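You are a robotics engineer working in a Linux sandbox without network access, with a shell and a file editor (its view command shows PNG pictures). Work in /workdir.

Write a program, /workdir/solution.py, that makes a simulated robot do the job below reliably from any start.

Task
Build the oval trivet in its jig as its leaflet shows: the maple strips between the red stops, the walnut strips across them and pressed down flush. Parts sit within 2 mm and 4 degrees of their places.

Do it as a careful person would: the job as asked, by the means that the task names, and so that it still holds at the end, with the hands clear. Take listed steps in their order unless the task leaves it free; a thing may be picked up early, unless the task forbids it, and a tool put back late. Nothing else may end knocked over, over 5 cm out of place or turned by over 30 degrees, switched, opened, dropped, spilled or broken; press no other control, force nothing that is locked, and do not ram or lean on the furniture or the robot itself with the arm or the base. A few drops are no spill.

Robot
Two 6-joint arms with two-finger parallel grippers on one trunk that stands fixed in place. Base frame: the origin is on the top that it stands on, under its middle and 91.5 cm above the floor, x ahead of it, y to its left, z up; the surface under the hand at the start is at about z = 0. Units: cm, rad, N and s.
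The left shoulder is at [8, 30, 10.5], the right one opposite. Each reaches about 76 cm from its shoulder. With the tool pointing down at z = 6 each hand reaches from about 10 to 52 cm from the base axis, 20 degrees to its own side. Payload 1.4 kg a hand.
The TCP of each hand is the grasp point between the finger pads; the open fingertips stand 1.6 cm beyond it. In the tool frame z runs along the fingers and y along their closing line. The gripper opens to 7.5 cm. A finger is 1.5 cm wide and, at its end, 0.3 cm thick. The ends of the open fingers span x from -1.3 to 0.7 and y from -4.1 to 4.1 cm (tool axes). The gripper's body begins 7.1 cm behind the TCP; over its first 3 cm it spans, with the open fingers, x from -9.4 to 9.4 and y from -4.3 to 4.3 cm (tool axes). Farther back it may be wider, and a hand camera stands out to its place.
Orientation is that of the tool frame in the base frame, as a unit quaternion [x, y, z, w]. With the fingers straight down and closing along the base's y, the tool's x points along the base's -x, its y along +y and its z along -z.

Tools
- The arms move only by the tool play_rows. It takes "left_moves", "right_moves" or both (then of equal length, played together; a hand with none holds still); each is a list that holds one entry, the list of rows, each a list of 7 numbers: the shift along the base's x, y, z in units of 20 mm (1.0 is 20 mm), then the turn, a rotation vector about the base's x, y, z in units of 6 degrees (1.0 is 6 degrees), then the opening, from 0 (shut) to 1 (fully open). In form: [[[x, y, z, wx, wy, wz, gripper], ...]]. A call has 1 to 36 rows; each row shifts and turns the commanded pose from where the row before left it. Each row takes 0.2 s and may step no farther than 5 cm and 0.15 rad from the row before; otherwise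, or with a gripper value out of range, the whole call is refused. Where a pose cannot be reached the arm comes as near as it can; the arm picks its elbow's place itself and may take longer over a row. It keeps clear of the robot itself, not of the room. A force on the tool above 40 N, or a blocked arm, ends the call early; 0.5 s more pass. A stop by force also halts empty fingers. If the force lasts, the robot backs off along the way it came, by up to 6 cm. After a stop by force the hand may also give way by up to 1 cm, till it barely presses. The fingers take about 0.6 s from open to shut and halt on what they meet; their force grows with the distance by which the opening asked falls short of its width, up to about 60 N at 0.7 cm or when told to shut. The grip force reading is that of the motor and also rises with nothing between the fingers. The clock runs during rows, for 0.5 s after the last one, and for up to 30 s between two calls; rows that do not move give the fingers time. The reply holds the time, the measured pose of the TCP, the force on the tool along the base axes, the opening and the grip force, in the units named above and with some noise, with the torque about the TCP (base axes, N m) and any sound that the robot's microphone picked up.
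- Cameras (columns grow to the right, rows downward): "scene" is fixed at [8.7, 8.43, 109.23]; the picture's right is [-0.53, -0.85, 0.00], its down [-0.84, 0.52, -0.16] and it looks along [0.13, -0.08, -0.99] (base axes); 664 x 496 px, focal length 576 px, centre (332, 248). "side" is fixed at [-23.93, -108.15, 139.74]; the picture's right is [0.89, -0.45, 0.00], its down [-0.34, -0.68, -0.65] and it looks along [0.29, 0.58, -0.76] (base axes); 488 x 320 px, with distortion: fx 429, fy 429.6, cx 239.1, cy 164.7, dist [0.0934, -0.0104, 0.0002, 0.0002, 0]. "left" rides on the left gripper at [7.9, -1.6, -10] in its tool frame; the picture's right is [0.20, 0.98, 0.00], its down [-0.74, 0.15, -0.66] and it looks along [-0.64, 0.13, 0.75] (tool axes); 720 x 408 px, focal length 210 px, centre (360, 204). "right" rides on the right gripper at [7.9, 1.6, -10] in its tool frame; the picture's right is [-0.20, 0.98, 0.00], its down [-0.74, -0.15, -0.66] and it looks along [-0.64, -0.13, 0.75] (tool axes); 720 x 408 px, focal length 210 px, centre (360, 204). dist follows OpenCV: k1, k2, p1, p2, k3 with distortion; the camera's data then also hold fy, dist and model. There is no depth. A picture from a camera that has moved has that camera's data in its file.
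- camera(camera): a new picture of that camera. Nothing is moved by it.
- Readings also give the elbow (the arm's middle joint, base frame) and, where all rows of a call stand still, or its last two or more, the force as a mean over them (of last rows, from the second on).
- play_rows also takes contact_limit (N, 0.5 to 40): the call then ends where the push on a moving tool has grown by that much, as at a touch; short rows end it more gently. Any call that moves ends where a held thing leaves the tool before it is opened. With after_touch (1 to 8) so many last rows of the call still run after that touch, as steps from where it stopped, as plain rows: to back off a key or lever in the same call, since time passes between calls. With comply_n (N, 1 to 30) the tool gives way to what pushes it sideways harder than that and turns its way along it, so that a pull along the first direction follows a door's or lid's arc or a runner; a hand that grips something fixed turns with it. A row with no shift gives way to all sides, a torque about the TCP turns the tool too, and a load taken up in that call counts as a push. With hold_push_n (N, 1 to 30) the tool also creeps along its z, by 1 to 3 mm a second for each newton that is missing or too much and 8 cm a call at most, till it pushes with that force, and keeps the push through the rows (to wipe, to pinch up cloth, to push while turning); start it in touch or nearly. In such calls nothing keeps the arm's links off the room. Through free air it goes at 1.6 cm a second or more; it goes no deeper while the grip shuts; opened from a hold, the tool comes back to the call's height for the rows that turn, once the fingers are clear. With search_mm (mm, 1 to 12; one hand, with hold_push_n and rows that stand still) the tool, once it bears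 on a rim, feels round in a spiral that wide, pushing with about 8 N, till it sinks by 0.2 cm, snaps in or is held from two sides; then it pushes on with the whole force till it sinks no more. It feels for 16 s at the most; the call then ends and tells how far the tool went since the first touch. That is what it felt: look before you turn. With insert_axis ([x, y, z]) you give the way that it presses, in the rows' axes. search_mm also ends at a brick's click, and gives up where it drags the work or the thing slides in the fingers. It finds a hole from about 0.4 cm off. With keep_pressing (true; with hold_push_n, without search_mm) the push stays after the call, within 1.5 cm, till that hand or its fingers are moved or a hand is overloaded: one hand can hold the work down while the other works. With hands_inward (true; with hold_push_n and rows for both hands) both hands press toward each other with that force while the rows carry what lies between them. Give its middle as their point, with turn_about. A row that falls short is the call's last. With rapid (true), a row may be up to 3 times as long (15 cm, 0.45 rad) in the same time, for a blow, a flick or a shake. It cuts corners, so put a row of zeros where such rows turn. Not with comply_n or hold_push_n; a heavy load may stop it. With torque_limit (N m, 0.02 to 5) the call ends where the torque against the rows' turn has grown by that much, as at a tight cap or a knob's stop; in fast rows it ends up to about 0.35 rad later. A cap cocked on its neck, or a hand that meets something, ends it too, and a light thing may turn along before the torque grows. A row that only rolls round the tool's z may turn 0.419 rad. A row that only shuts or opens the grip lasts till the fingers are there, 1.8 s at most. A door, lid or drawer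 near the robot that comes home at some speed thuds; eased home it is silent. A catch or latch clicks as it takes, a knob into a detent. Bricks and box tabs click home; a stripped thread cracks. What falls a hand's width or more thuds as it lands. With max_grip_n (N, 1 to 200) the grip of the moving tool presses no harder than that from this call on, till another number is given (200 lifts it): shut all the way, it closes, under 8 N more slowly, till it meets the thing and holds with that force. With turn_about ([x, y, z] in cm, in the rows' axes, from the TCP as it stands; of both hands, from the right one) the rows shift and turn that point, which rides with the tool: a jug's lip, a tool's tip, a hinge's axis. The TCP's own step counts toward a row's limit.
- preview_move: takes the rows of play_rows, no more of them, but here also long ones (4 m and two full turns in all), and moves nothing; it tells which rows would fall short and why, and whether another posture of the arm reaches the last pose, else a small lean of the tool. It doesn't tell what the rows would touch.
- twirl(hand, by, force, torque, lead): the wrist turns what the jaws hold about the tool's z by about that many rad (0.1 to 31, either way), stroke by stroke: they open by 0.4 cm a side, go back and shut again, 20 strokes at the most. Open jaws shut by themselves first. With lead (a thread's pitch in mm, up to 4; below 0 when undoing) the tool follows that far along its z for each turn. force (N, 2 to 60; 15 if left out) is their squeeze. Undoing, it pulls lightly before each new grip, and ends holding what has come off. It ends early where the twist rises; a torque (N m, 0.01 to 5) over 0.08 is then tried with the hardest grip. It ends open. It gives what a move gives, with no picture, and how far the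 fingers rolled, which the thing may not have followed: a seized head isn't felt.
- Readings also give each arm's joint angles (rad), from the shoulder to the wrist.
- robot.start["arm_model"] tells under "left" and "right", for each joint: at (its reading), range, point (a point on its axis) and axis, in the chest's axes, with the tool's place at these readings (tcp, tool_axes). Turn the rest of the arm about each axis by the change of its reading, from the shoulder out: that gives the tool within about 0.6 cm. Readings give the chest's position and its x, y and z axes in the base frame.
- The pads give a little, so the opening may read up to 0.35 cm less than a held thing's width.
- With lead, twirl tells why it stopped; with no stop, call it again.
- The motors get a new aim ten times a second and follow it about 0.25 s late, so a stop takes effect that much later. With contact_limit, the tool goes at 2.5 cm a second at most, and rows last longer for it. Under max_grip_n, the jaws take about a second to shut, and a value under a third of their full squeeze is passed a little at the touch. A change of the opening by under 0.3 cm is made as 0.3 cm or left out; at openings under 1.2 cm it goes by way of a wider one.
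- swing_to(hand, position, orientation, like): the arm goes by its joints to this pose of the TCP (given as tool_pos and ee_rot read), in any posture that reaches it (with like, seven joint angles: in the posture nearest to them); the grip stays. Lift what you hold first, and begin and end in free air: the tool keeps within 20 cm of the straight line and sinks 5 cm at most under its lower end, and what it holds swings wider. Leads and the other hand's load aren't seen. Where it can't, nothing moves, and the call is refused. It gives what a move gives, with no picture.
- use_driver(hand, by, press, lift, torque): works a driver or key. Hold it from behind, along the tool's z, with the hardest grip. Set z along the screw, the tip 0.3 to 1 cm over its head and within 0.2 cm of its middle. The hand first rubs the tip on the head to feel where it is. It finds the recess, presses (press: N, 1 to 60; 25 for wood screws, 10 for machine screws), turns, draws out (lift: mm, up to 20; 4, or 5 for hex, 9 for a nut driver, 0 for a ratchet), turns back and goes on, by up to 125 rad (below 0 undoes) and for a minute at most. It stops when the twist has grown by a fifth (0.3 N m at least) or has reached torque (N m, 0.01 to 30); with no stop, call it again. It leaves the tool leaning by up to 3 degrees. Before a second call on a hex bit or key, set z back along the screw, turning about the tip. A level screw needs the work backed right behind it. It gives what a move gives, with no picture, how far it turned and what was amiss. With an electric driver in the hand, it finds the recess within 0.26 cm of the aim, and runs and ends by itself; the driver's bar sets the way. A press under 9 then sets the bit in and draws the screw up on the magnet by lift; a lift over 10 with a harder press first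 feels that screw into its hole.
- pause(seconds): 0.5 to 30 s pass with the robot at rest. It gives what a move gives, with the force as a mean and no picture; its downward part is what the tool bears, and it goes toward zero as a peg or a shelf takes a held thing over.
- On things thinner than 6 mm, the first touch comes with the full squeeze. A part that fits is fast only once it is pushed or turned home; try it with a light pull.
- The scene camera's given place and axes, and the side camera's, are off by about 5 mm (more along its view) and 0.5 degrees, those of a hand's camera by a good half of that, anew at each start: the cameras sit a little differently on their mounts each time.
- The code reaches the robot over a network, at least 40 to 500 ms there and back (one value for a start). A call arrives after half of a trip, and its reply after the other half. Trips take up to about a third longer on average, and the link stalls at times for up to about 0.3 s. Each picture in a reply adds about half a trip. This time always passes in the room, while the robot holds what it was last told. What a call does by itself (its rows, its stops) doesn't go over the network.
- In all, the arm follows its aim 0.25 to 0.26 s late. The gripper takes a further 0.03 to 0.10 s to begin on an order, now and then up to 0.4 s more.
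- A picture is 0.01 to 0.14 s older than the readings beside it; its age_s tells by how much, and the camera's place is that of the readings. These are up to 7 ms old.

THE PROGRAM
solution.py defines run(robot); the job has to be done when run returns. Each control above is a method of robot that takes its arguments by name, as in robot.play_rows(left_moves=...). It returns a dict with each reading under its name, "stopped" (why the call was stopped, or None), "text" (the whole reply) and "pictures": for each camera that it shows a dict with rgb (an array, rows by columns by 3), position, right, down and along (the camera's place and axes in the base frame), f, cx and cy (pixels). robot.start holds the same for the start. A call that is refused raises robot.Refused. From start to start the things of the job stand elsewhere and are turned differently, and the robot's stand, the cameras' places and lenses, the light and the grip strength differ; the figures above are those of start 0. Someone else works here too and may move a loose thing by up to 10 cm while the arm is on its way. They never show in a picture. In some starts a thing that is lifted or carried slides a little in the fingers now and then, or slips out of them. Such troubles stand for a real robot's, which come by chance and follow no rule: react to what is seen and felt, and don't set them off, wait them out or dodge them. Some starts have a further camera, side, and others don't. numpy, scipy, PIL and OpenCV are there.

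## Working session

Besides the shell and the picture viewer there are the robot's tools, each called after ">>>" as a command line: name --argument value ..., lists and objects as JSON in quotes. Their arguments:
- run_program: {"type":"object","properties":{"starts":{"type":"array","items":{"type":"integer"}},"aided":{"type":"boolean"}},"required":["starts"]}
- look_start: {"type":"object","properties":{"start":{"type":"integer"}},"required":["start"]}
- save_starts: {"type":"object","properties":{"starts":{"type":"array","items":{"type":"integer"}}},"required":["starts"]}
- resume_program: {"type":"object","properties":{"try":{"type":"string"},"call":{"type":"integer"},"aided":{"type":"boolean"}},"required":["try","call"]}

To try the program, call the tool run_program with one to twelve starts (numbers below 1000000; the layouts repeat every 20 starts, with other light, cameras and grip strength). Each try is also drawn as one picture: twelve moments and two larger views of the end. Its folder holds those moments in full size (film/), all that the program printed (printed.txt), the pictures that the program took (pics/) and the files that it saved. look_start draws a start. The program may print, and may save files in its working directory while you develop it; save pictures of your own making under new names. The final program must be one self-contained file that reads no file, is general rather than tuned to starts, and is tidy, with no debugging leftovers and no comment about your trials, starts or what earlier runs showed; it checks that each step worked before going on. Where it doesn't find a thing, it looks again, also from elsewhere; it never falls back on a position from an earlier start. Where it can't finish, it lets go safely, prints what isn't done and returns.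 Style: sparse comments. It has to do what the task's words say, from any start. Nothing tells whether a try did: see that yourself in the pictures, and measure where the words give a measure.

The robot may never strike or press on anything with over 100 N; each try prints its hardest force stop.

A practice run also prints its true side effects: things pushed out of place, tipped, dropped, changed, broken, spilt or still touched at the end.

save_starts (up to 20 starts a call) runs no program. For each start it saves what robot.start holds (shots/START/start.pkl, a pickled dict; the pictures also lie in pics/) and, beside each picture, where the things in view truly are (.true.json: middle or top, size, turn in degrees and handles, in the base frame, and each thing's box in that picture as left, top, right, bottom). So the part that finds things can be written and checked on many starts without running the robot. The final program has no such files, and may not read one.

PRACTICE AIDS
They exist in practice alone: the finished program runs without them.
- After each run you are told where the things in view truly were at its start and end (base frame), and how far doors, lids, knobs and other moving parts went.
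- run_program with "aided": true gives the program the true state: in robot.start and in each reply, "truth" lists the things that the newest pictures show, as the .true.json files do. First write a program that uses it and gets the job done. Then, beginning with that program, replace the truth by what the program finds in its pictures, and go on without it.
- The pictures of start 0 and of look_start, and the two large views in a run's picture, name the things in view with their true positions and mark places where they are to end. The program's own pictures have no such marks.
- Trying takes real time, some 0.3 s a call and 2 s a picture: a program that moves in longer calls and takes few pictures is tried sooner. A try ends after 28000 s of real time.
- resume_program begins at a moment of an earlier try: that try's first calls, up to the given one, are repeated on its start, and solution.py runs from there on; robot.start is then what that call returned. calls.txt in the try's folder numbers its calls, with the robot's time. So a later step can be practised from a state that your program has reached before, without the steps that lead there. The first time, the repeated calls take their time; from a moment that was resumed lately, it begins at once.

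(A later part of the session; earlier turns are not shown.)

```bash
cd /workdir && cat src/5_eyes.py src/9_dev.py build.py; cat dev/x_wedge.py; cat dev/events.sh dev/brief.sh
```

```text
# ---------------------------------------------------------------- looking

class Watch(Bench):
    """Keeps the bench and the hands' poses up to date from pictures."""

    def __init__(self, robot):
        super().__init__()
        self.robot = robot
        self.arms = [Arm(robot, side) for side in ("left", "right")]
        self.scene, self.setbacks = None, 0

    def rest(self, arm, inward=0.0, radius=24):
        base = arm.chain.points[0]
        bearing = -np.sign(base[1]) * inward * DEG
        return tool_pose((base[0] + radius * np.cos(bearing), base[1] + radius * np.sin(bearing), 12), bearing, 5 * DEG)

    def nearest(self, strip):
        """Both arms, the nearer first; over the jig the left is meant for maple and the right for walnut."""
        side = apply(inv(self.jig.T), strip.T[:3, 3])[1] + (10 if strip.wood == MAPLE else -10)
        return self.arms if side > 0 else self.arms[::-1]

    def travel(self, arm, T, opening=None):
        """Up, across and down to a pose."""
        near = norm(apply(T, TIP)[:2] - arm.tip[:2]) < 1
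        lift = [] if near else [raised(P, max(8 - apply(P, TIP)[2], 0)) for P in (arm.T, T)]
        arm.move(*lift, T, opening=opening)

    def park(self, arm):
        if not arm.parked:
            self.travel(arm, self.rest(arm))
            arm.parked = True

    def use(self, arm):
        """Clears the other hand away, unless it holds a strip, and makes sure that this one knows where it is."""
        for other in self.arms:
            if other is not arm and not other.held:
                self.park(other)
        if arm.bias.stale:
            self.calibrate(arm)

    # ------------------------------------------------------------ the scene camera

    def hidden(self, view):
        """The pixels that the arms hide."""
        mask = np.zeros((view.height, view.width), np.float32)
        for arm in self.arms:
            joints = arm.chain.forward(arm.chain.solve(arm.reading)[0])[2]
            line = np.vstack([joints[:5], apply(arm.reading, [(-4, 0, -9), (6, 0, -11), (-1, 0, -2)])])
            for a, b in zip(line, line[1:]):
                thickness = 12 * view.f / apply(inv(view.T), (a + b) / 2)[2]
                cv2.line(mask, *(tuple(map(int, view.project(p))) for p in (a, b)), 1, int(thickness))
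        return mask

    def scene_view(self, stance):
        """A scene picture with the two arms swung inward by so many degrees."""
        for arm, inward in sorted(zip(self.arms, stance), key=lambda pair: (pair[1], abs(pair[0].tip[1]))):
            self.travel(arm, self.rest(arm, inward, 28 if inward < 10 else 22))
        view = View(self.robot.camera(camera="scene")["pictures"]["scene"])
        view.free = 1 - self.hidden(view)
        if self.scene is not None:
            view.T = self.scene
        return view

    def locate_jig(self, view):
        """Returns whether a scene picture shows the jig. The first find also corrects the camera's pose."""
        T = find_jig(view)
        if T is None:
            return False
        if self.jig.T is None:
            self.jig.T = self.board.T = T
        if self.scene is None:
            view.T = self.jig.T @ inv(T) @ view.T
            fit([view], [self.jig, self.board], slack(0.7, 0.7, 1, 0.5, 0.5, 0.5))
            self.scene = view.T
        elif norm(difference(T, self.jig.T) * (1, 1, 1, 12, 12, 12)) > 0.7:
            found = Body(self.jig.shape, T, slack(0.4, 0.4, *[1e-3] * 3, 2))
            fit([view], [found, Body(self.board.shape, self.board.T)])
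            note("jig moved?", fmt(difference(found.T, self.jig.T)), round(found.match, 2))  #dev
            self.jig.T = found.T
            for arm in self.arms:
                arm.bias.stale = True
        return True

    def seek_jig(self):
        """Looks for the jig with the hand cameras."""
        for inward, arm in itertools.product((45, 20), self.arms):
            self.travel(arm, raised(self.rest(arm, inward, 26), 3), OPEN)
            self.jig.T = self.board.T = find_jig(arm.view()[0])
            if self.jig.T is not None:
                return
        raise Setback("the jig was not found")

    def hand_views(self):
        """Steep pictures of the board from the hand cameras."""
        if self.jig.T is None:
            self.seek_jig()
        for arm in self.arms:
            arm.bias.stale = True
            self.use(arm)
            side = np.sign(arm.chain.points[0, 1])
            for x, y in itertools.product((-3, 8, 18), (28, 8)):
                tip = apply(self.board.T, (x, side * y, 13))
                poses = [tool_pose(tip, 0, lean * DEG) for lean in (0, 10, 20)]
                for T in [T for T in poses if arm.reaches(T)][:1]:
                    self.travel(arm, T, OPEN)
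                    view = self.look(arm)
                    view.free = np.zeros((view.height, view.width), np.float32)
                    view.free[:155, 150:-150] = 1
                    yield view

    def survey(self, views):
        """Finds all loose strips in a top view put together from several pictures."""
        points = plan_points(self.board.T, (-22, 21, -52, 52), 2.7)
        sums, shown, camera = {MAPLE: 0, WALNUT: 0}, 0, 0
        for view in views:
            if not view.maps:
                view.classify([self.jig, self.board])
            uv, drawing = view.project(points), Drawing(view, [self.jig])
            known = cv2.dilate(np.isin(drawing.material, RED)[drawing.label].astype(np.float32), np.ones((5, 5)))
            free = sample(view.free * (1 - known), uv)
            shown, camera = shown + free, camera + free[..., None] * view.T[:3, 3]
            for wood in sums:
                sums[wood] = sums[wood] + free * sample(view.maps[wood], uv)
        self.loose = []
        on_board = self.ground(points) > 0
        for wood in sums:
            unknown = shown < 0.5
            for step in self.done:
                if step[0] == wood:
                    x, y, _ = np.moveaxis(np.abs(apply(inv(self.goal(step)), points)), -1, 0)
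                    unknown |= (x < step[1] / 2 + 0.7) & (y < 1.2)
            gain = 2 if wood == WALNUT else np.float32(0.6 + 0.4 * on_board)
            plan = np.minimum(gain * sums[wood] / (shown + 1e-3), 1)
            dev_plan(plan, unknown)  #dev
            wanted = [step[1] for step in STEPS if step[0] == wood and step not in self.done]
            for length, middle, yaw in find_bars(plan, unknown.astype(np.float32), points, wanted):
                strip = Strip(wood, length)
                self.settle(strip, middle, yaw, self.loose)
                ray = middle - camera.sum((0, 1)) / shown.sum()
                self.settle(strip, middle + ray * (strip.T[2, 3] + 0.6 - middle[2]) / ray[2], yaw, self.loose)
                self.loose.append(strip)
                wanted.remove(length)
            if wanted and wood == WALNUT and any(step[0] == WALNUT for step in self.done):
                self.seek_on_lattice(wanted[0])
        dev_survey(self)  #dev

    def survey_scene(self, stances):
        views = [self.scene_view(stance) for stance in [(0, 0), *stances]]
        if not any(map(self.locate_jig, views)) and self.scene is None:
            raise Setback("the jig was not found")
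        for view in views:
            view.T = self.scene
        self.survey(views)

    # ------------------------------------------------------------ the hand cameras

    def models(self, arm):
        """Bodies for all that a hand camera may see."""
        bodies = {strip: Body(strip.shape, strip.T, strip.slack) for strip in self.loose}
        if arm.held:
            bodies[arm.held] = Body(arm.held.shape, inv(arm.mount) @ arm.hold, HELD, rides=True)
        for other in self.arms:
            if other is not arm and other.held:
                bodies["other hand"] = Body(HAND, inv(arm.T @ arm.mount) @ other.T, rides=True)
        fingers = Body(finger_shape(arm.held.size[1] if arm.held else arm.width), inv(arm.mount), rides=True)
        return {**bodies, "board": self.board, "jig": self.jig, "fingers": fingers}

    def align(self, view, bodies, spread, coarse):
        """Fits the camera's pose, and returns the share of the standing bodies' edges that then match."""
        standing = [body for body in bodies if not body.rides]
        if coarse:
            view.T = inv(search([view], bodies, view.T, spread)) @ view.T
        fit([view], bodies, spread, (6, 4, 3, 2, 2))
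        return sum(b.match * b.samples for b in standing) / (sum(b.samples for b in standing) + 1)

    def look(self, arm):
        """Takes a picture and updates the hand's pose and the strips in view."""
        view, spread = arm.view()
        bodies = self.models(arm)
        models = list(bodies.values())
        arm.grey = view.classify(models, arm.grey)
        start, tries = [thing.T for thing in [view] + models], []
        for widen in (2, 8):
            quality = self.align(view, models, widen * spread, widen > 2 or np.trace(spread[:3, :3]) > 0.4 ** 2)
            tries.append((quality, [dict(vars(thing)) for thing in [view] + models]))
            for thing, T in zip([view] + models, start):
                thing.T = T
            if quality > 0.6:
                break
        quality, states = max(tries, key=lambda x: x[0])
        jump = difference(inv(start[0]) @ states[0]["T"], np.eye(4))
        if quality < 0.3 or jump @ inv(spread) @ jump > 100:
            note("    lost", fmt(jump), round(jump @ inv(spread) @ jump), [round(x[0], 2) for x in tries])  #dev
            raise Setback("the bench is not as it was seen")
        for thing, state in zip([view] + models, states):
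            vars(thing).update(state)
        dev_look(self, arm, view, bodies, start[0], spread, [round(x[0], 2) for x in tries] + [f'chi{jump @ inv(spread) @ jump:.0f}'])  #dev
        arm.learn(view)
        for strip in self.loose:
            strip.match = bodies[strip].match
            if strip.match > 0.45 and bodies[strip].samples > 40:
                strip.T = bodies[strip].T
        if arm.held:
            self.track_held(arm, view, bodies[arm.held], models)
        return view

    def track_held(self, arm, view, body, models):
        """Follows a strip that has slid in the fingers."""
        view.set_backdrop([other for other in models if other is not body])
        kept, slid = (Body(body.shape, view.T @ body.T, room) for room in (HELD, SLID))
        about = frame(arm.tip, slid.T[:3, :3])
        slid.T = search([view], [slid], about, slack(0.7, 0.03, 0.4, 0.5, 6, 0.5)) @ slid.T
        scores = compare([view], [kept, slid])
        note("  slid?", round(kept.match, 2), round(slid.match, 2), round(scores[1] - scores[0], 2), fmt(difference(inv(kept.T) @ slid.T, np.eye(4))))  #dev
        best = slid if scores[1] > scores[0] + 0.15 else kept
        arm.hold = inv(arm.T) @ best.T
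        arm.held.T, arm.held.match = best.T, best.match

    def calibrate(self, arm):
        """Finds the fingers in the hand camera's picture, and the camera over the jig."""
        middle = self.jig.T[:3, 3]
        bearing = arm.chain.bearing(middle)
        for back, height in ((6, 12), (3, 10), (9, 13)):
            tip = middle + (-back * np.cos(bearing), -back * np.sin(bearing), height)
            self.travel(arm, tool_pose(tip, bearing, 15 * DEG), OPEN)
            view, spread = arm.view()
            fits = []
            for shift in np.vstack([np.zeros(3), np.eye(3), -np.eye(3)]) * (0.3, 0.3, 0.6):
                T = pose(shift) @ inv(arm.given_mount)
                fits.append(Body(finger_shape(arm.width), T, slack(1, 1, 1, 0.3, 0.3, 0.3), rides=True))
                fit([view], fits[-1:], reaches=(8, 5, 3, 3, 4, 3, 2, 2))
            fingers, seen = max(fits, key=lambda b: b.match), find_jig(view)
            note("fingers", arm.side, [round(b.match, 2) for b in fits], fmt(difference(inv(fingers.T), arm.given_mount)), seen is not None)  #dev
            if fingers.match < 0.5 or seen is None:
                continue
            arm.mount = inv(fingers.T)
            before = view.T  #dev
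            view.T = self.jig.T @ inv(seen) @ view.T
            bodies = self.models(arm)
            models = list(bodies.values())
            arm.grey = view.classify(models)
            self.align(view, models, 2 * spread, True)
            fit([view], models, 2 * spread, (4, 2, 2))
            dev_look(self, arm, view, bodies, before, spread, [])  #dev
            if self.jig.match > 0.5:
                return arm.learn(view)
        raise Setback(f"the {arm.side} hand camera doesn't find the jig")

    def viewpoints(self, strip, arms, height, turns):
        """Arms and poses from which their cameras see a strip obliquely from end to end, best first."""
        middle = strip.T[:3, 3]
        for turn, arm, lean in itertools.product(turns, arms, (10, 20, 0, 30, -10)):
            back = lean / 10 - 0.5 + max(strip.length / 2 * np.cos(turn * DEG) - 6.5, 0)
            yaws = heading(strip.T) + np.array([turn, -turn, 180 + turn, 180 - turn]) * DEG
            for yaw in sorted(yaws, key=lambda yaw: -np.cos(yaw - arm.chain.bearing(middle)))[:2]:
                T = tool_pose(apply(pose(middle, (0, 0, yaw)), (-back, 0, height)), yaw, lean * DEG)
                if arm.reaches(T):
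                    yield arm, T

    def observe(self, strip, arms, height=6.0, turns=(55, 35, 80, 0), unlike=()):
        """Looks at a strip, from another side than the views `unlike` did. All else becomes the view's backdrop."""
        choices = list(itertools.islice(self.viewpoints(strip, arms, height, turns), 12 if unlike else 3))
        if not choices:
            raise Setback("no hand can get over the strip")
        arm, T = choices[self.setbacks // 2 % len(choices)]
        for view in unlike:
            across = [abs(((T @ arm.mount - view.T)[:3, 3] @ strip.T[:3, 1])) for arm, T in choices]
            arm, T = choices[np.argmax(np.minimum(across, 10))]
        self.use(arm)
        self.travel(arm, T, OPEN)
        view = self.look(arm)
        view.set_backdrop([body for key, body in self.models(arm).items() if key is not strip])
        return arm, view

    def guesses(self, strip, goal, views):
        """Models of a strip in its goal, if that is near, and on each of its faces, each with its roll.

        Given two views, it is also tried on each of its edges, and sunk into uneven ground."""
        guesses, trial = [], Strip(strip.wood, strip.length)
        if np.abs(strip.miss(goal)[:3]).max() < 1.5:
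            guesses += [(0, Body(trial.shape, raised(goal, z), LANDED)) for z in (0, 0.8)]
        for trial.roll in np.arange(0, 4, 1 / len(views)):
            heights = set()
            for without in (self.loose, [strip]):
                self.settle(trial, strip.T[:3, 3], heading(strip.T), without)
                sunk = len(views) > 1 and trial.slack is LEANING
                if trial.T[2, 3] not in heights:
                    heights.add(trial.T[2, 3])
                    body = Body(trial.shape, raised(trial.T, -0.5 * sunk), CAUGHT if sunk or trial.roll % 1 else trial.slack)
                    body.T = search(views, [body], body.T, body.slack + slack(0.7, 0.4, 0, 0, 0, 0)) @ body.T
                    guesses.append((trial.roll, body))
        return guesses

    def inspect(self, strip, goal):
        """Finds how a strip lies. Unless the first view clearly shows it upright, a second one is taken."""
        views, guesses, expected = [], [], strip.T
        for _ in range(2):
            arm, view = self.observe(strip, self.nearest(strip), unlike=views)
            views.append(view)
            guesses += self.guesses(strip, goal, views)
            scores = compare(views, [body for _, body in guesses])
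            if len(views) > 1 or guesses[scores.argmax()][1].match < 0.6:
                for roll, body in [guesses[i] for i in np.argsort(-scores)[:6]]:
                    guesses.append((roll, Body(body.shape, body.T, body.slack)))
                    for step, count in (((0, 0.2, 0), 4), ((0.35, 0, 0), 11), ((0, 0.2, 0), 2)):
                        scan(views, guesses[-1][1], step, count)
                scores = compare(views, [body for _, body in guesses])
            note("  rolls", len(views), *(f"{guesses[i][0]:g}:{guesses[i][1].match:.2f}/{guesses[i][1].samples}/z{guesses[i][1].T[2, 3]:.1f}={scores[i] - max(scores):.2f}" for i in np.argsort(-scores)[:7]))  #dev
            roll, body = guesses[scores.argmax()]
            scan(views, body, (PITCH, 0, 0), 2)
            fit(views, [body], reaches=(3, 2, 2))
            turns = round(np.arctan2(*body.T[2, 1:3]) / (45 * DEG)) / 2
            strip.T, strip.roll, strip.slack = body.T @ quarter(-turns), (roll + turns) % 4, LYING
            dev_draw(view, [body], "x")  #dev
            if view.tint(body) < 0.5 or body.samples < 30:
                break
            clear = body.match > 0.7 and not strip.roll and np.abs(strip.miss(expected)[:3]).max() < 1.2
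            if clear or len(views) > 1 and body.match > 0.4:
                return arm
        raise Setback("the strip is not where it was seen")

    def seek_on_lattice(self, length):
        """Looks from the side for a walnut strip on top of the laid ones, where it doesn't show from above."""
        strip = Strip(WALNUT, length, raised(self.jig.T, JIG_TOP + 1.5 * HIGH))
        _, view = self.observe(strip, self.nearest(strip), height=8.0)
        body = Body(strip.shape, strip.T, LYING)
        for step, count in (((0, 0.4, 0), 24), ((0.4, 0, 0), 16), ((0, 0.2, 0), 4)):
            scan([view], body, step, count)
        fit([view], [body])
        note("  on lattice?", apply(inv(self.jig.T), body.T[:3, 3]).round(1), round(body.match, 2), round(view.tint(body), 2))  #dev
        if view.tint(body) > 0.75:
            strip.T = body.T
            self.loose.append(strip)

import os, pickle, time, traceback
DEV = dict(n=0, truth=None, t=0, draw=True, replay=False)
def fmt(d):
    d = np.asarray(d); return "[" + " ".join(f"{x:.2f}" for x in d[:3]) + " | " + " ".join(f"{x / DEG:.1f}" for x in d[3:]) + "]"
def note(*a):
    line = f"{DEV['n']:3d} " + " ".join(str(x) for x in a)
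    if DEV['replay']: print(line)
    else:
        with open("log.txt", "a") as f: f.write(line + "\n")
def dev_sound(reply):
    for l in reply["text"].split("\n"):
        if not l.startswith(("t:", "left", "right", "chest", "stop", "truth")): note("TEXT", l[:150])
def dev_steps(s): return s
class DevRobot:
    def __init__(s, robot):
        s.r = robot; s.start = robot.start; s.Refused = robot.Refused; s.keep("start", robot.start)
    def keep(s, name, reply):
        if reply.get("truth"): DEV['truth'] = reply["truth"]
        out = dict(reply); out["pictures"] = {k: {**p, "rgb": cv2.imencode(".png", np.asarray(p["rgb"]), [cv2.IMWRITE_PNG_COMPRESSION, 1])[1]} for k, p in reply.get("pictures", {}).items()}
        with open("log.pkl", "ab") as f: pickle.dump((name, out), f)
    def __getattr__(s, name):
        def call(**kw):
            DEV['n'] += 1; reply = getattr(s.r, name)(**kw); s.keep(name, reply); return reply
        return call
def dev_robot(robot):
    return robot if DEV['replay'] else DevRobot(robot)
def dev_things():
    T = DEV['truth']
    if T is None: return []
    return T["things"] if isinstance(T, dict) else T
def dev_truth(job, arm, goal):
    things = dev_things(); jig = [t for t in things if "jig" in t["name"]]
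    if jig: DEV['jig'] = np.array(jig[0]["centre"]) * (1, 1, 0)
    if not things or 'jig' not in DEV: return ""
    g = apply(inv(job.jig.T), goal[:3, 3]) + DEV['jig']
    t = min((t for t in things if "strip" in t["name"] and ("maple" in t["name"]) == (abs(goal[0, 0]) < .5)), key=lambda t: np.linalg.norm(np.array(t["centre"]) - g), default=None)
    return "" if t is None else f"TRUE {(np.array(t['centre']) - g).round(2)} yaw {t['yaw']} tilt {t['tilt']}"
def dev_plan(plan, unknown):
    DEV.setdefault('plans', []).append(np.dstack([unknown * 120, plan * 255, plan * 255]).astype('u1')[::-1, ::-1])
    if len(DEV['plans']) == 2:
        os.makedirs("ov", exist_ok=True); cv2.imwrite(f"ov/{DEV['n']:03d}_plan.png", np.vstack(DEV.pop('plans')))
def dev_survey(job):
    note("survey kit", job.jig.T[:2, 3].round(2), round(heading(job.jig.T) / DEG), *(f"{s.length}:{apply(inv(job.jig.T), s.T[:3, 3]).round(1)}@{(heading(s.T) / DEG + 90) % 180 - 90:.0f}" for s in job.loose))
def dev_draw(view, models, name, zoom=1.5):
    if not DEV['draw']: return
    im = cv2.resize(((view.rgb[..., ::-1] / 255) ** 0.75 * 255).astype('u1'), None, fx=zoom, fy=zoom, interpolation=cv2.INTER_CUBIC)
    D = Drawing(view, models)
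    for i, b in enumerate(models):
        P = D.outline(i)[0]
        col = (0, 255, 255) if b.rides else (255, 255, 0) if b.slack is None else (255, 0, 255)
        for u, v in (view.pixels(P) + .5) * zoom - .5: im[int(round(v)), int(round(u))] = col
    cv2.putText(im, str(DEV['n']), (4, 14), 0, 0.5, (0, 255, 255), 1)
    os.makedirs("ov", exist_ok=True); cv2.imwrite(f"ov/{DEV['n']:03d}_{name}.jpg", im, [cv2.IMWRITE_JPEG_QUALITY, 92, cv2.IMWRITE_JPEG_SAMPLING_FACTOR, cv2.IMWRITE_JPEG_SAMPLING_FACTOR_444])
def dev_look(job, arm, view, bodies, before, spread, tries):
    d = difference(view.T @ inv(arm.mount), before @ inv(arm.mount))
    ms = " ".join(f"{k if isinstance(k, str) else ('H' if k is arm.held else '') + str(int(k.length))}:{b.match:.2f}/{b.samples}" for k, b in bodies.items() if b.samples > 60 or b.rides)
    note("    look", arm.side[0], fmt(d), f"sd {np.sqrt(np.trace(spread[:3, :3])):.2f}", *tries, ms, *(["hold", fmt(difference(arm.mount @ bodies[arm.held].T, arm.hold))] if arm.held else []))
    if 'looks' in DEV: DEV['looks'][DEV['n']] = (view, view.T.copy(), {k: Body(b.shape, b.T.copy(), b.slack, b.rides) for k, b in bodies.items()}, spread, before, arm.held)
    if DEV['draw']: dev_draw(view, list(bodies.values()), arm.side)
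_run = run
def run(robot):
    t = time.process_time()
    try: _run(robot)
    except Exception:
        if DEV['replay']: raise
        note(traceback.format_exc()); print(traceback.format_exc()[-400:])
    note("cpu", round(time.process_time() - t))
import sys,re,glob
final='final' in sys.argv
parts=[open(f).read().rstrip('\n')+'\n' for f in sorted(glob.glob('/workdir/src/[1-8]_*.py'))]
s='\n\n'.join(parts)
if final:
    s=''.join(l for l in s.splitlines(True) if not l.rstrip().endswith('#dev')).replace('dev_steps(STEPS)','STEPS')
    assert 'dev_' not in s and 'note(' not in s
else:
    s+=open('/workdir/src/9_dev.py').read()
    for f in sys.argv[1:]: s+='\n'+open(f).read()
open('/workdir/solution.py','w').write(s)
compile(s,'solution.py','exec'); print(len(s.splitlines()),'lines')
# lays strips in awkward places on purpose, and pushes two kit strips together
_lay = Job.lay
def lay(self, arm, goal):
    d = DEV.setdefault('wedged', set()); rng = DEV.setdefault('rng', np.random.default_rng(int(abs(self.jig.T[0, 3]) * 1e4)))
    step = self.step
    if step in d or step not in STEPS[1:5]: return _lay(self, arm, goal)
    d.add(step)
    G2 = self.jig.T @ pose((-np.sign(step[2]) * rng.uniform(1.55, 1.9), rng.uniform(-1, 1) * (0.3 if abs(step[2]) == 1 else 2), 0)) @ goal
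    self.carry(arm, G2)
    for _ in range(2):
        arm.move(raised(G2, 1.4) @ inv(arm.hold), stride=1.0); self.look_held(arm)
    arm.move(opening=2.0, wait=4, touching=True); arm.move(raised(arm.T, 3), touching=True)
    note("INJECTED DROP", step, "0 of 0 []")
    raise Setback("injected")
Job.lay = lay
_advance = Job.advance
def advance(self, step):
    if not DEV.get('pushed'):
        DEV['pushed'] = True
        s = min((s for s in self.loose if s.length == 21.2), key=lambda s: s.T[1, 3]); l = next(s for s in self.loose if s.length == 23.8)
        arm = self.inspect(s, self.goal(step)); p = (s.T[:3, 3] + l.T[:3, 3]) / 2; gap = s.T[1, 3] - l.T[1, 3]
        T = tool_pose((p[0] + 1.7, p[1], 1.6), 0, 20 * DEG)
        self.travel(arm, raised(T, 2.5), OPEN); self.look(arm); arm.move(T, stride=1.0)
        for w in np.linspace(6, 2.45, 6): arm.move(opening=w, wait=2, touching=True)
        arm.grip(4.0); arm.move(raised(T, 3), stride=1.0)
        note("INJECTED DROP squeeze 0 of 0 []")
        raise Setback("injected")
    return _advance(self, step)
Job.advance = advance
def dev_steps(s): return s[:6]
import builtins
def print(*a):
    if a[0] != "Looking again:": builtins.print(*a)
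_survey = dev_survey
def dev_survey(job):
    _survey(job)
    things = dev_things(); jig = [t for t in things if "jig" in t["name"]]
    if jig:
        c = np.array(jig[0]["centre"]) * (1, 1, 0)
        note("   truth", *(f"{t['name'].split()[0][0]}{t['name'].split()[2][0]}:{(np.array(t['centre']) - c).round(1)}@{t['yaw']:.0f}/{t['tilt']}" for t in things if "strip" in t["name"] and (t['tilt'] or abs(t['yaw'] + 45) != 45 or min(abs(t['centre'][2] - z) for z in (2.1, 3.5)) > .05)))
#!/bin/bash
for d in "$@"; do echo == $d $(tail -1 runs/$d/log.txt); grep "INJECTED\|SETBACK\|STOPPED\|put down\|  truth\|^ *[0-9]* drag\|on lattice\|AUDIT\|jig moved\|Error" runs/$d/log.txt | grep -v "SETBACK \(inj\|stopped\|out of\)" | sed -E 's/ [lms][mw]:\[[^]]*(2\.1|3\.5)\]@-?[0-9]+\/0//g' | awk '/truth/{k=$0; sub(/^ *[0-9]+ */,"",k); if(k==p||k=="truth")next; p=k} {print}' | sed -e 's/; the commanded.*//; s/(the readings.*//; s/hand out of reach, approached as far as the arm can//; s/INJECTED DROP/DROP/; s/ [0-9]* of [0-9]* \[.*//' | cut -c1-150; done
#!/bin/bash
# brief.sh RUN from to
awk -v a=${2:-0} -v b=${3:-99999} '$1>=a && $1<=b' runs/$1/log.txt | grep -v "look [lr]\|slid?\|take error\|hover miss\|  first\|pitches\|  width\|fingers [lr]" | awk '!(/sits\?/ && prev ~ /sits\?/) {print} {prev=$0}' | sed -e 's/; the commanded.*//' -e 's/ 20.0:\[ *3\.[3-7] *-34[^@]*@-\?0//; s/ 17.2:\[ *1\.[3-7] *-17[^@]*@-\?0//; s/ 17.2:\[ *6\.[3-7] *-30[^@]*@-\?0//; s/ 10.6:\[ *10\.[3-7] *-2[56][^@]*@-\?0//; s/ 10.6:\[ *-[34]\.[0-9 ] *-2[56][^@]*@-\?0//' | cut -c1-${4:-190}
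```

```bash
cd /workdir && dev/events.sh 025_start142 025_start144 025_start157 | cut -c1-170 | awk 'NR<=120'
```

```text
== 025_start142 534 cpu 213
 25 DROP squeeze
 47 SETBACK the fingers can't get down beside the strip
 70 SETBACK the fingers can't get down beside the strip
 97    truth mm:[ 4.8 21.4  1.8]@2/90
144 put down at [31.7  6.   2.1] -180
170 DROP (4, 21.2, 1)
185 drag [[-0.15, -0.15], [1.0, -0.15], [1.0, -0.15], [1.0, -0.15], [1.0, -0.1], [1.0, -0.1], [-0.25, -0.1]]
189 SETBACK the strip had to be dragged clear
207 drag [[-0.2, -0.15], [1.0, -0.15], [1.0, -0.1], [1.0, -0.1], [1.0, -0.1], [1.0, -0.1], [-0.25, -0.25]]
211 SETBACK the strip had to be dragged clear
244 drag [[-0.2, -0.15], [1.0, -0.15], [1.0, -0.15], [1.0, -0.15], [1.0, -0.1], [1.0, -0.1], [-0.2, -0.25]]
248 SETBACK the strip had to be dragged clear
258    truth mm:[ 2.  -0.4  3.6]@90/51
265 drag [[0.25, -0.15], [1.0, -0.15], [1.0, -0.15], [1.0, -0.15], [1.0, -0.15], [1.0, -0.1], [-0.25, -0.1]]
270 SETBACK the strip had to be dragged clear
283    truth mm:[ 1.8 -0.4  3.5]@90/63
296 SETBACK the fingers can't get down beside the strip
324    truth mm:[ 1.7 -0.4  3.5]@90/65
342 SETBACK the fingers can't get down beside the strip
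351    truth mm:[ 1.6 -0.4  3.5]@90/66
363 SETBACK the fingers can't get down beside the strip
388 SETBACK the fingers can't get down beside the strip
429 SETBACK the fingers can't get down beside the strip
445 drag [[1.0, -0.25], [1.0, -0.25], [1.0, -0.25], [1.0, -0.25], [1.0, -0.25], [1.0, -0.25], [1.0, -0.25]]
450 SETBACK the strip had to be dragged clear
479 SETBACK the fingers can't get down beside the strip
521 SETBACK the fingers can't get down beside the strip
530    truth mm:[ 1.6 -0.5  3.5]@90/66
== 025_start144 502 cpu 201
 25 DROP squeeze
 47 SETBACK the fingers can't get down beside the strip
 70 SETBACK the fingers can't get down beside the strip
 97    truth mm:[ 4.8 21.3  1.8]@0/90
143 put down at [26.3  5.7  2.1] 180
167 DROP (4, 21.2, 1)
177    truth mm:[1.5 0.  3.8]@88/4
225 DROP (4, 21.2, -1)
235    truth lm:[0.3 0.  3.6]@-90/57
238 AUDIT flags (4, 23.8, 0)
240 drag [[-0.1, -0.25], [-0.1, 1.0], [-0.1, 1.0], [-0.1, 1.0], [-0.1, 1.0], [-0.1, 1.0], [-0.1, -0.2]]
244 SETBACK the strip had to be dragged clear
270 SETBACK the fingers can't get down beside the strip
301    truth lm:[0.3 0.  3.6]@-90/57 mm:[3.6 0.  3.7]@90/25
313 SETBACK the strip has moved
322    truth mm:[-1.6  0.2  3.6]@-90/53 lm:[0.4 0.  3.6]@-90/49 mm:[3.6 0.  3.7]@90/25
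331 drag [[-0.25, 1.0], [-0.25, 1.0], [-0.25, 1.0], [-0.25, 1.0], [-0.25, 1.0], [-0.25, 1.0], [-0.25, 1.0]]
336 SETBACK the strip had to be dragged clear
349    truth mm:[-1.5  0.2  3.6]@-90/54 lm:[0.4 0.  3.7]@-90/40 mm:[3.6 0.  3.7]@90/25
357 drag [[-0.25, 1.0], [-0.25, 1.0], [-0.25, 1.0], [-0.25, 1.0], [-0.25, 1.0], [-0.25, 1.0], [-0.25, 1.0]]
362 SETBACK the strip had to be dragged clear
394    truth mm:[-1.5  0.2  3.6]@-90/56 lm:[0.2 0.  3.7]@-90/24 mm:[3.6 0.  3.7]@90/25
397 AUDIT flags (4, 21.2, 1)
402 drag [[-0.1, 1.0], [-0.1, 1.0], [-0.1, 1.0], [-0.1, 1.0], [-0.1, 1.0], [-0.1, 1.0], [-0.1, 1.0]]
407 SETBACK the strip had to be dragged clear
417    truth mm:[-1.5  0.2  3.6]@-90/53 lm:[0.2 0.  3.7]@-90/23 mm:[3.6 0.  3.7]@90/25
431 put down at [26.3  5.7  2.3] 0
432 STOPPED left None ['left : row 6 (row 6: joint 4 at its end (1 is at the shoulder); short by 0.6 cm and 0.052 rad)']
434 STOPPED left None ['left : row 1 (row 1: joint 4 at its end (1 is at the shoulder); short by 0.5 cm and 0.0 rad)']
436 STOPPED left None ['left : row 2 (row 2: joint 4 at its end (1 is at the shoulder); short by 0.8 cm and 0.0 rad)']
438 STOPPED left None ['left : row 2 (row 2: joint 4 at its end (1 is at the shoulder); short by 0.6 cm and 0.0 rad)']
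442 put down at [26.3  5.7  2.3] 0
462    truth mm:[-1.5  0.2  3.6]@-90/54 lm:[0.2 0.  3.7]@-90/23 mm:[ 0.  16.2  1.8]@-180/90
468 drag [[-0.25, 1.0], [-0.25, 1.0], [-0.25, 1.0], [-0.25, 1.0], [-0.25, 1.0], [-0.25, 1.0], [-0.25, 1.0]]
473 SETBACK the strip had to be dragged clear
501    truth mm:[-1.5  0.2  3.6]@-90/55 lm:[0.2 0.  3.7]@-90/23 mm:[ 0.  16.2  1.8]@-180/90
== 025_start157 692 cpu 215
 25 DROP squeeze
 43 SETBACK the fingers can't get down beside the strip
 62 SETBACK the fingers can't get down beside the strip
 89    truth mm:[ 4.8 21.4  1.8]@2/90
136 put down at [27.3 11.5  2.1] 180
149 SETBACK the strip has moved
178 DROP (4, 21.2, 1)
196 drag [[-0.2, -0.15], [1.0, -0.15], [1.0, -0.15], [1.0, -0.15], [1.0, -0.15], [1.0, -0.15], [-0.15, -0.15]]
200 SETBACK the strip had to be dragged clear
235 drag [[-0.25, -0.05], [1.0, -0.05], [1.0, -0.05], [1.0, -0.05], [1.0, -0.05], [1.0, -0.05], [-0.25, -0.05]]
239 SETBACK the strip had to be dragged clear
249    truth mm:[ 1.9 -0.2  3.6]@90/58
256 drag [[-0.25, -0.15], [0.75, -0.15], [0.75, -0.15], [0.75, -0.15], [0.75, -0.15], [0.75, -0.15], [-0.25, -0.15]]
260 SETBACK the strip had to be dragged clear
273    truth mm:[ 2.8 -0.1  3.8]@87/105
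308 put down at [27.3 11.5  2.1] 0
352 DROP (4, 21.2, -1)
367 drag [[-0.25, -0.2], [-0.15, 1.0], [-0.15, 1.0], [-0.15, 1.0], [-0.15, 1.0], [-0.15, 1.0], [-0.2, -0.15]]
371 SETBACK the strip had to be dragged clear
389 drag [[-0.1, -0.2], [-0.15, 1.0], [-0.15, 1.0], [-0.15, 1.0], [-0.15, 1.0], [-0.15, 1.0], [-0.15, -0.15]]
393 SETBACK the strip had to be dragged clear
426 drag [[-0.05, -0.25], [-0.05, 1.0], [-0.05, 1.0], [-0.05, 1.0], [-0.05, 1.0], [-0.05, 1.0], [-0.05, -0.25]]
430 SETBACK the strip had to be dragged clear
447 drag [[-0.05, -0.25], [-0.05, 1.0], [-0.05, 1.0], [-0.05, 1.0], [-0.05, 1.0], [-0.05, 1.0], [-0.05, -0.25]]
451 SETBACK the strip had to be dragged clear
471 drag [[-0.05, -0.25], [-0.05, 1.0], [-0.05, 1.0], [-0.05, 1.0], [-0.05, 1.0], [-0.05, 1.0], [-0.05, -0.25]]
475 SETBACK the strip had to be dragged clear
508 drag [[-0.05, -0.25], [-0.05, 1.0], [-0.05, 1.0], [-0.05, 1.0], [-0.05, 1.0], [-0.05, 1.0], [-0.05, -0.25]]
512 SETBACK the strip had to be dragged clear
527 drag [[-0.05, -0.25], [-0.05, 1.0], [-0.05, 1.0], [-0.05, 1.0], [-0.05, 1.0], [-0.05, 1.0], [-0.05, -0.25]]
531 SETBACK the strip had to be dragged clear
549 drag [[-0.05, -0.25], [-0.05, 1.0], [-0.05, 1.0], [-0.05, 1.0], [-0.05, 1.0], [-0.05, 1.0], [-0.05, -0.25]]
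553 SETBACK the strip had to be dragged clear
586 drag [[-0.1, -0.25], [-0.1, 1.0], [-0.1, 1.0], [-0.1, 1.0], [-0.1, 1.0], [-0.1, 1.0], [-0.25, -0.25]]
590 SETBACK the strip had to be dragged clear
607 drag [[-0.05, -0.25], [-0.05, 1.0], [-0.05, 1.0], [-0.05, 1.0], [-0.05, 1.0], [-0.05, 1.0], [-0.25, -0.25]]
611 SETBACK the strip had to be dragged clear
631 drag [[-0.1, -0.25], [-0.05, 1.0], [-0.05, 1.0], [-0.05, 1.0], [-0.05, 1.0], [-0.05, 1.0], [-0.25, -0.25]]
635 SETBACK the strip had to be dragged clear
668 drag [[-0.05, -0.25], [-0.05, 1.0], [-0.05, 1.0], [-0.05, 1.0], [-0.05, 1.0], [-0.05, 1.0], [-0.25, -0.25]]
672 SETBACK the strip had to be dragged clear
687 drag [[-0.1, -0.25], [-0.1, 1.0], [-0.1, 1.0], [-0.1, 1.0], [-0.1, 1.0], [-0.1, 1.0], [-0.25, -0.25]]
691 SETBACK the strip had to be dragged clear
```

```bash
cd /workdir && python3 build.py && cp -r src src_bak_025
```

```text
1629 lines
```

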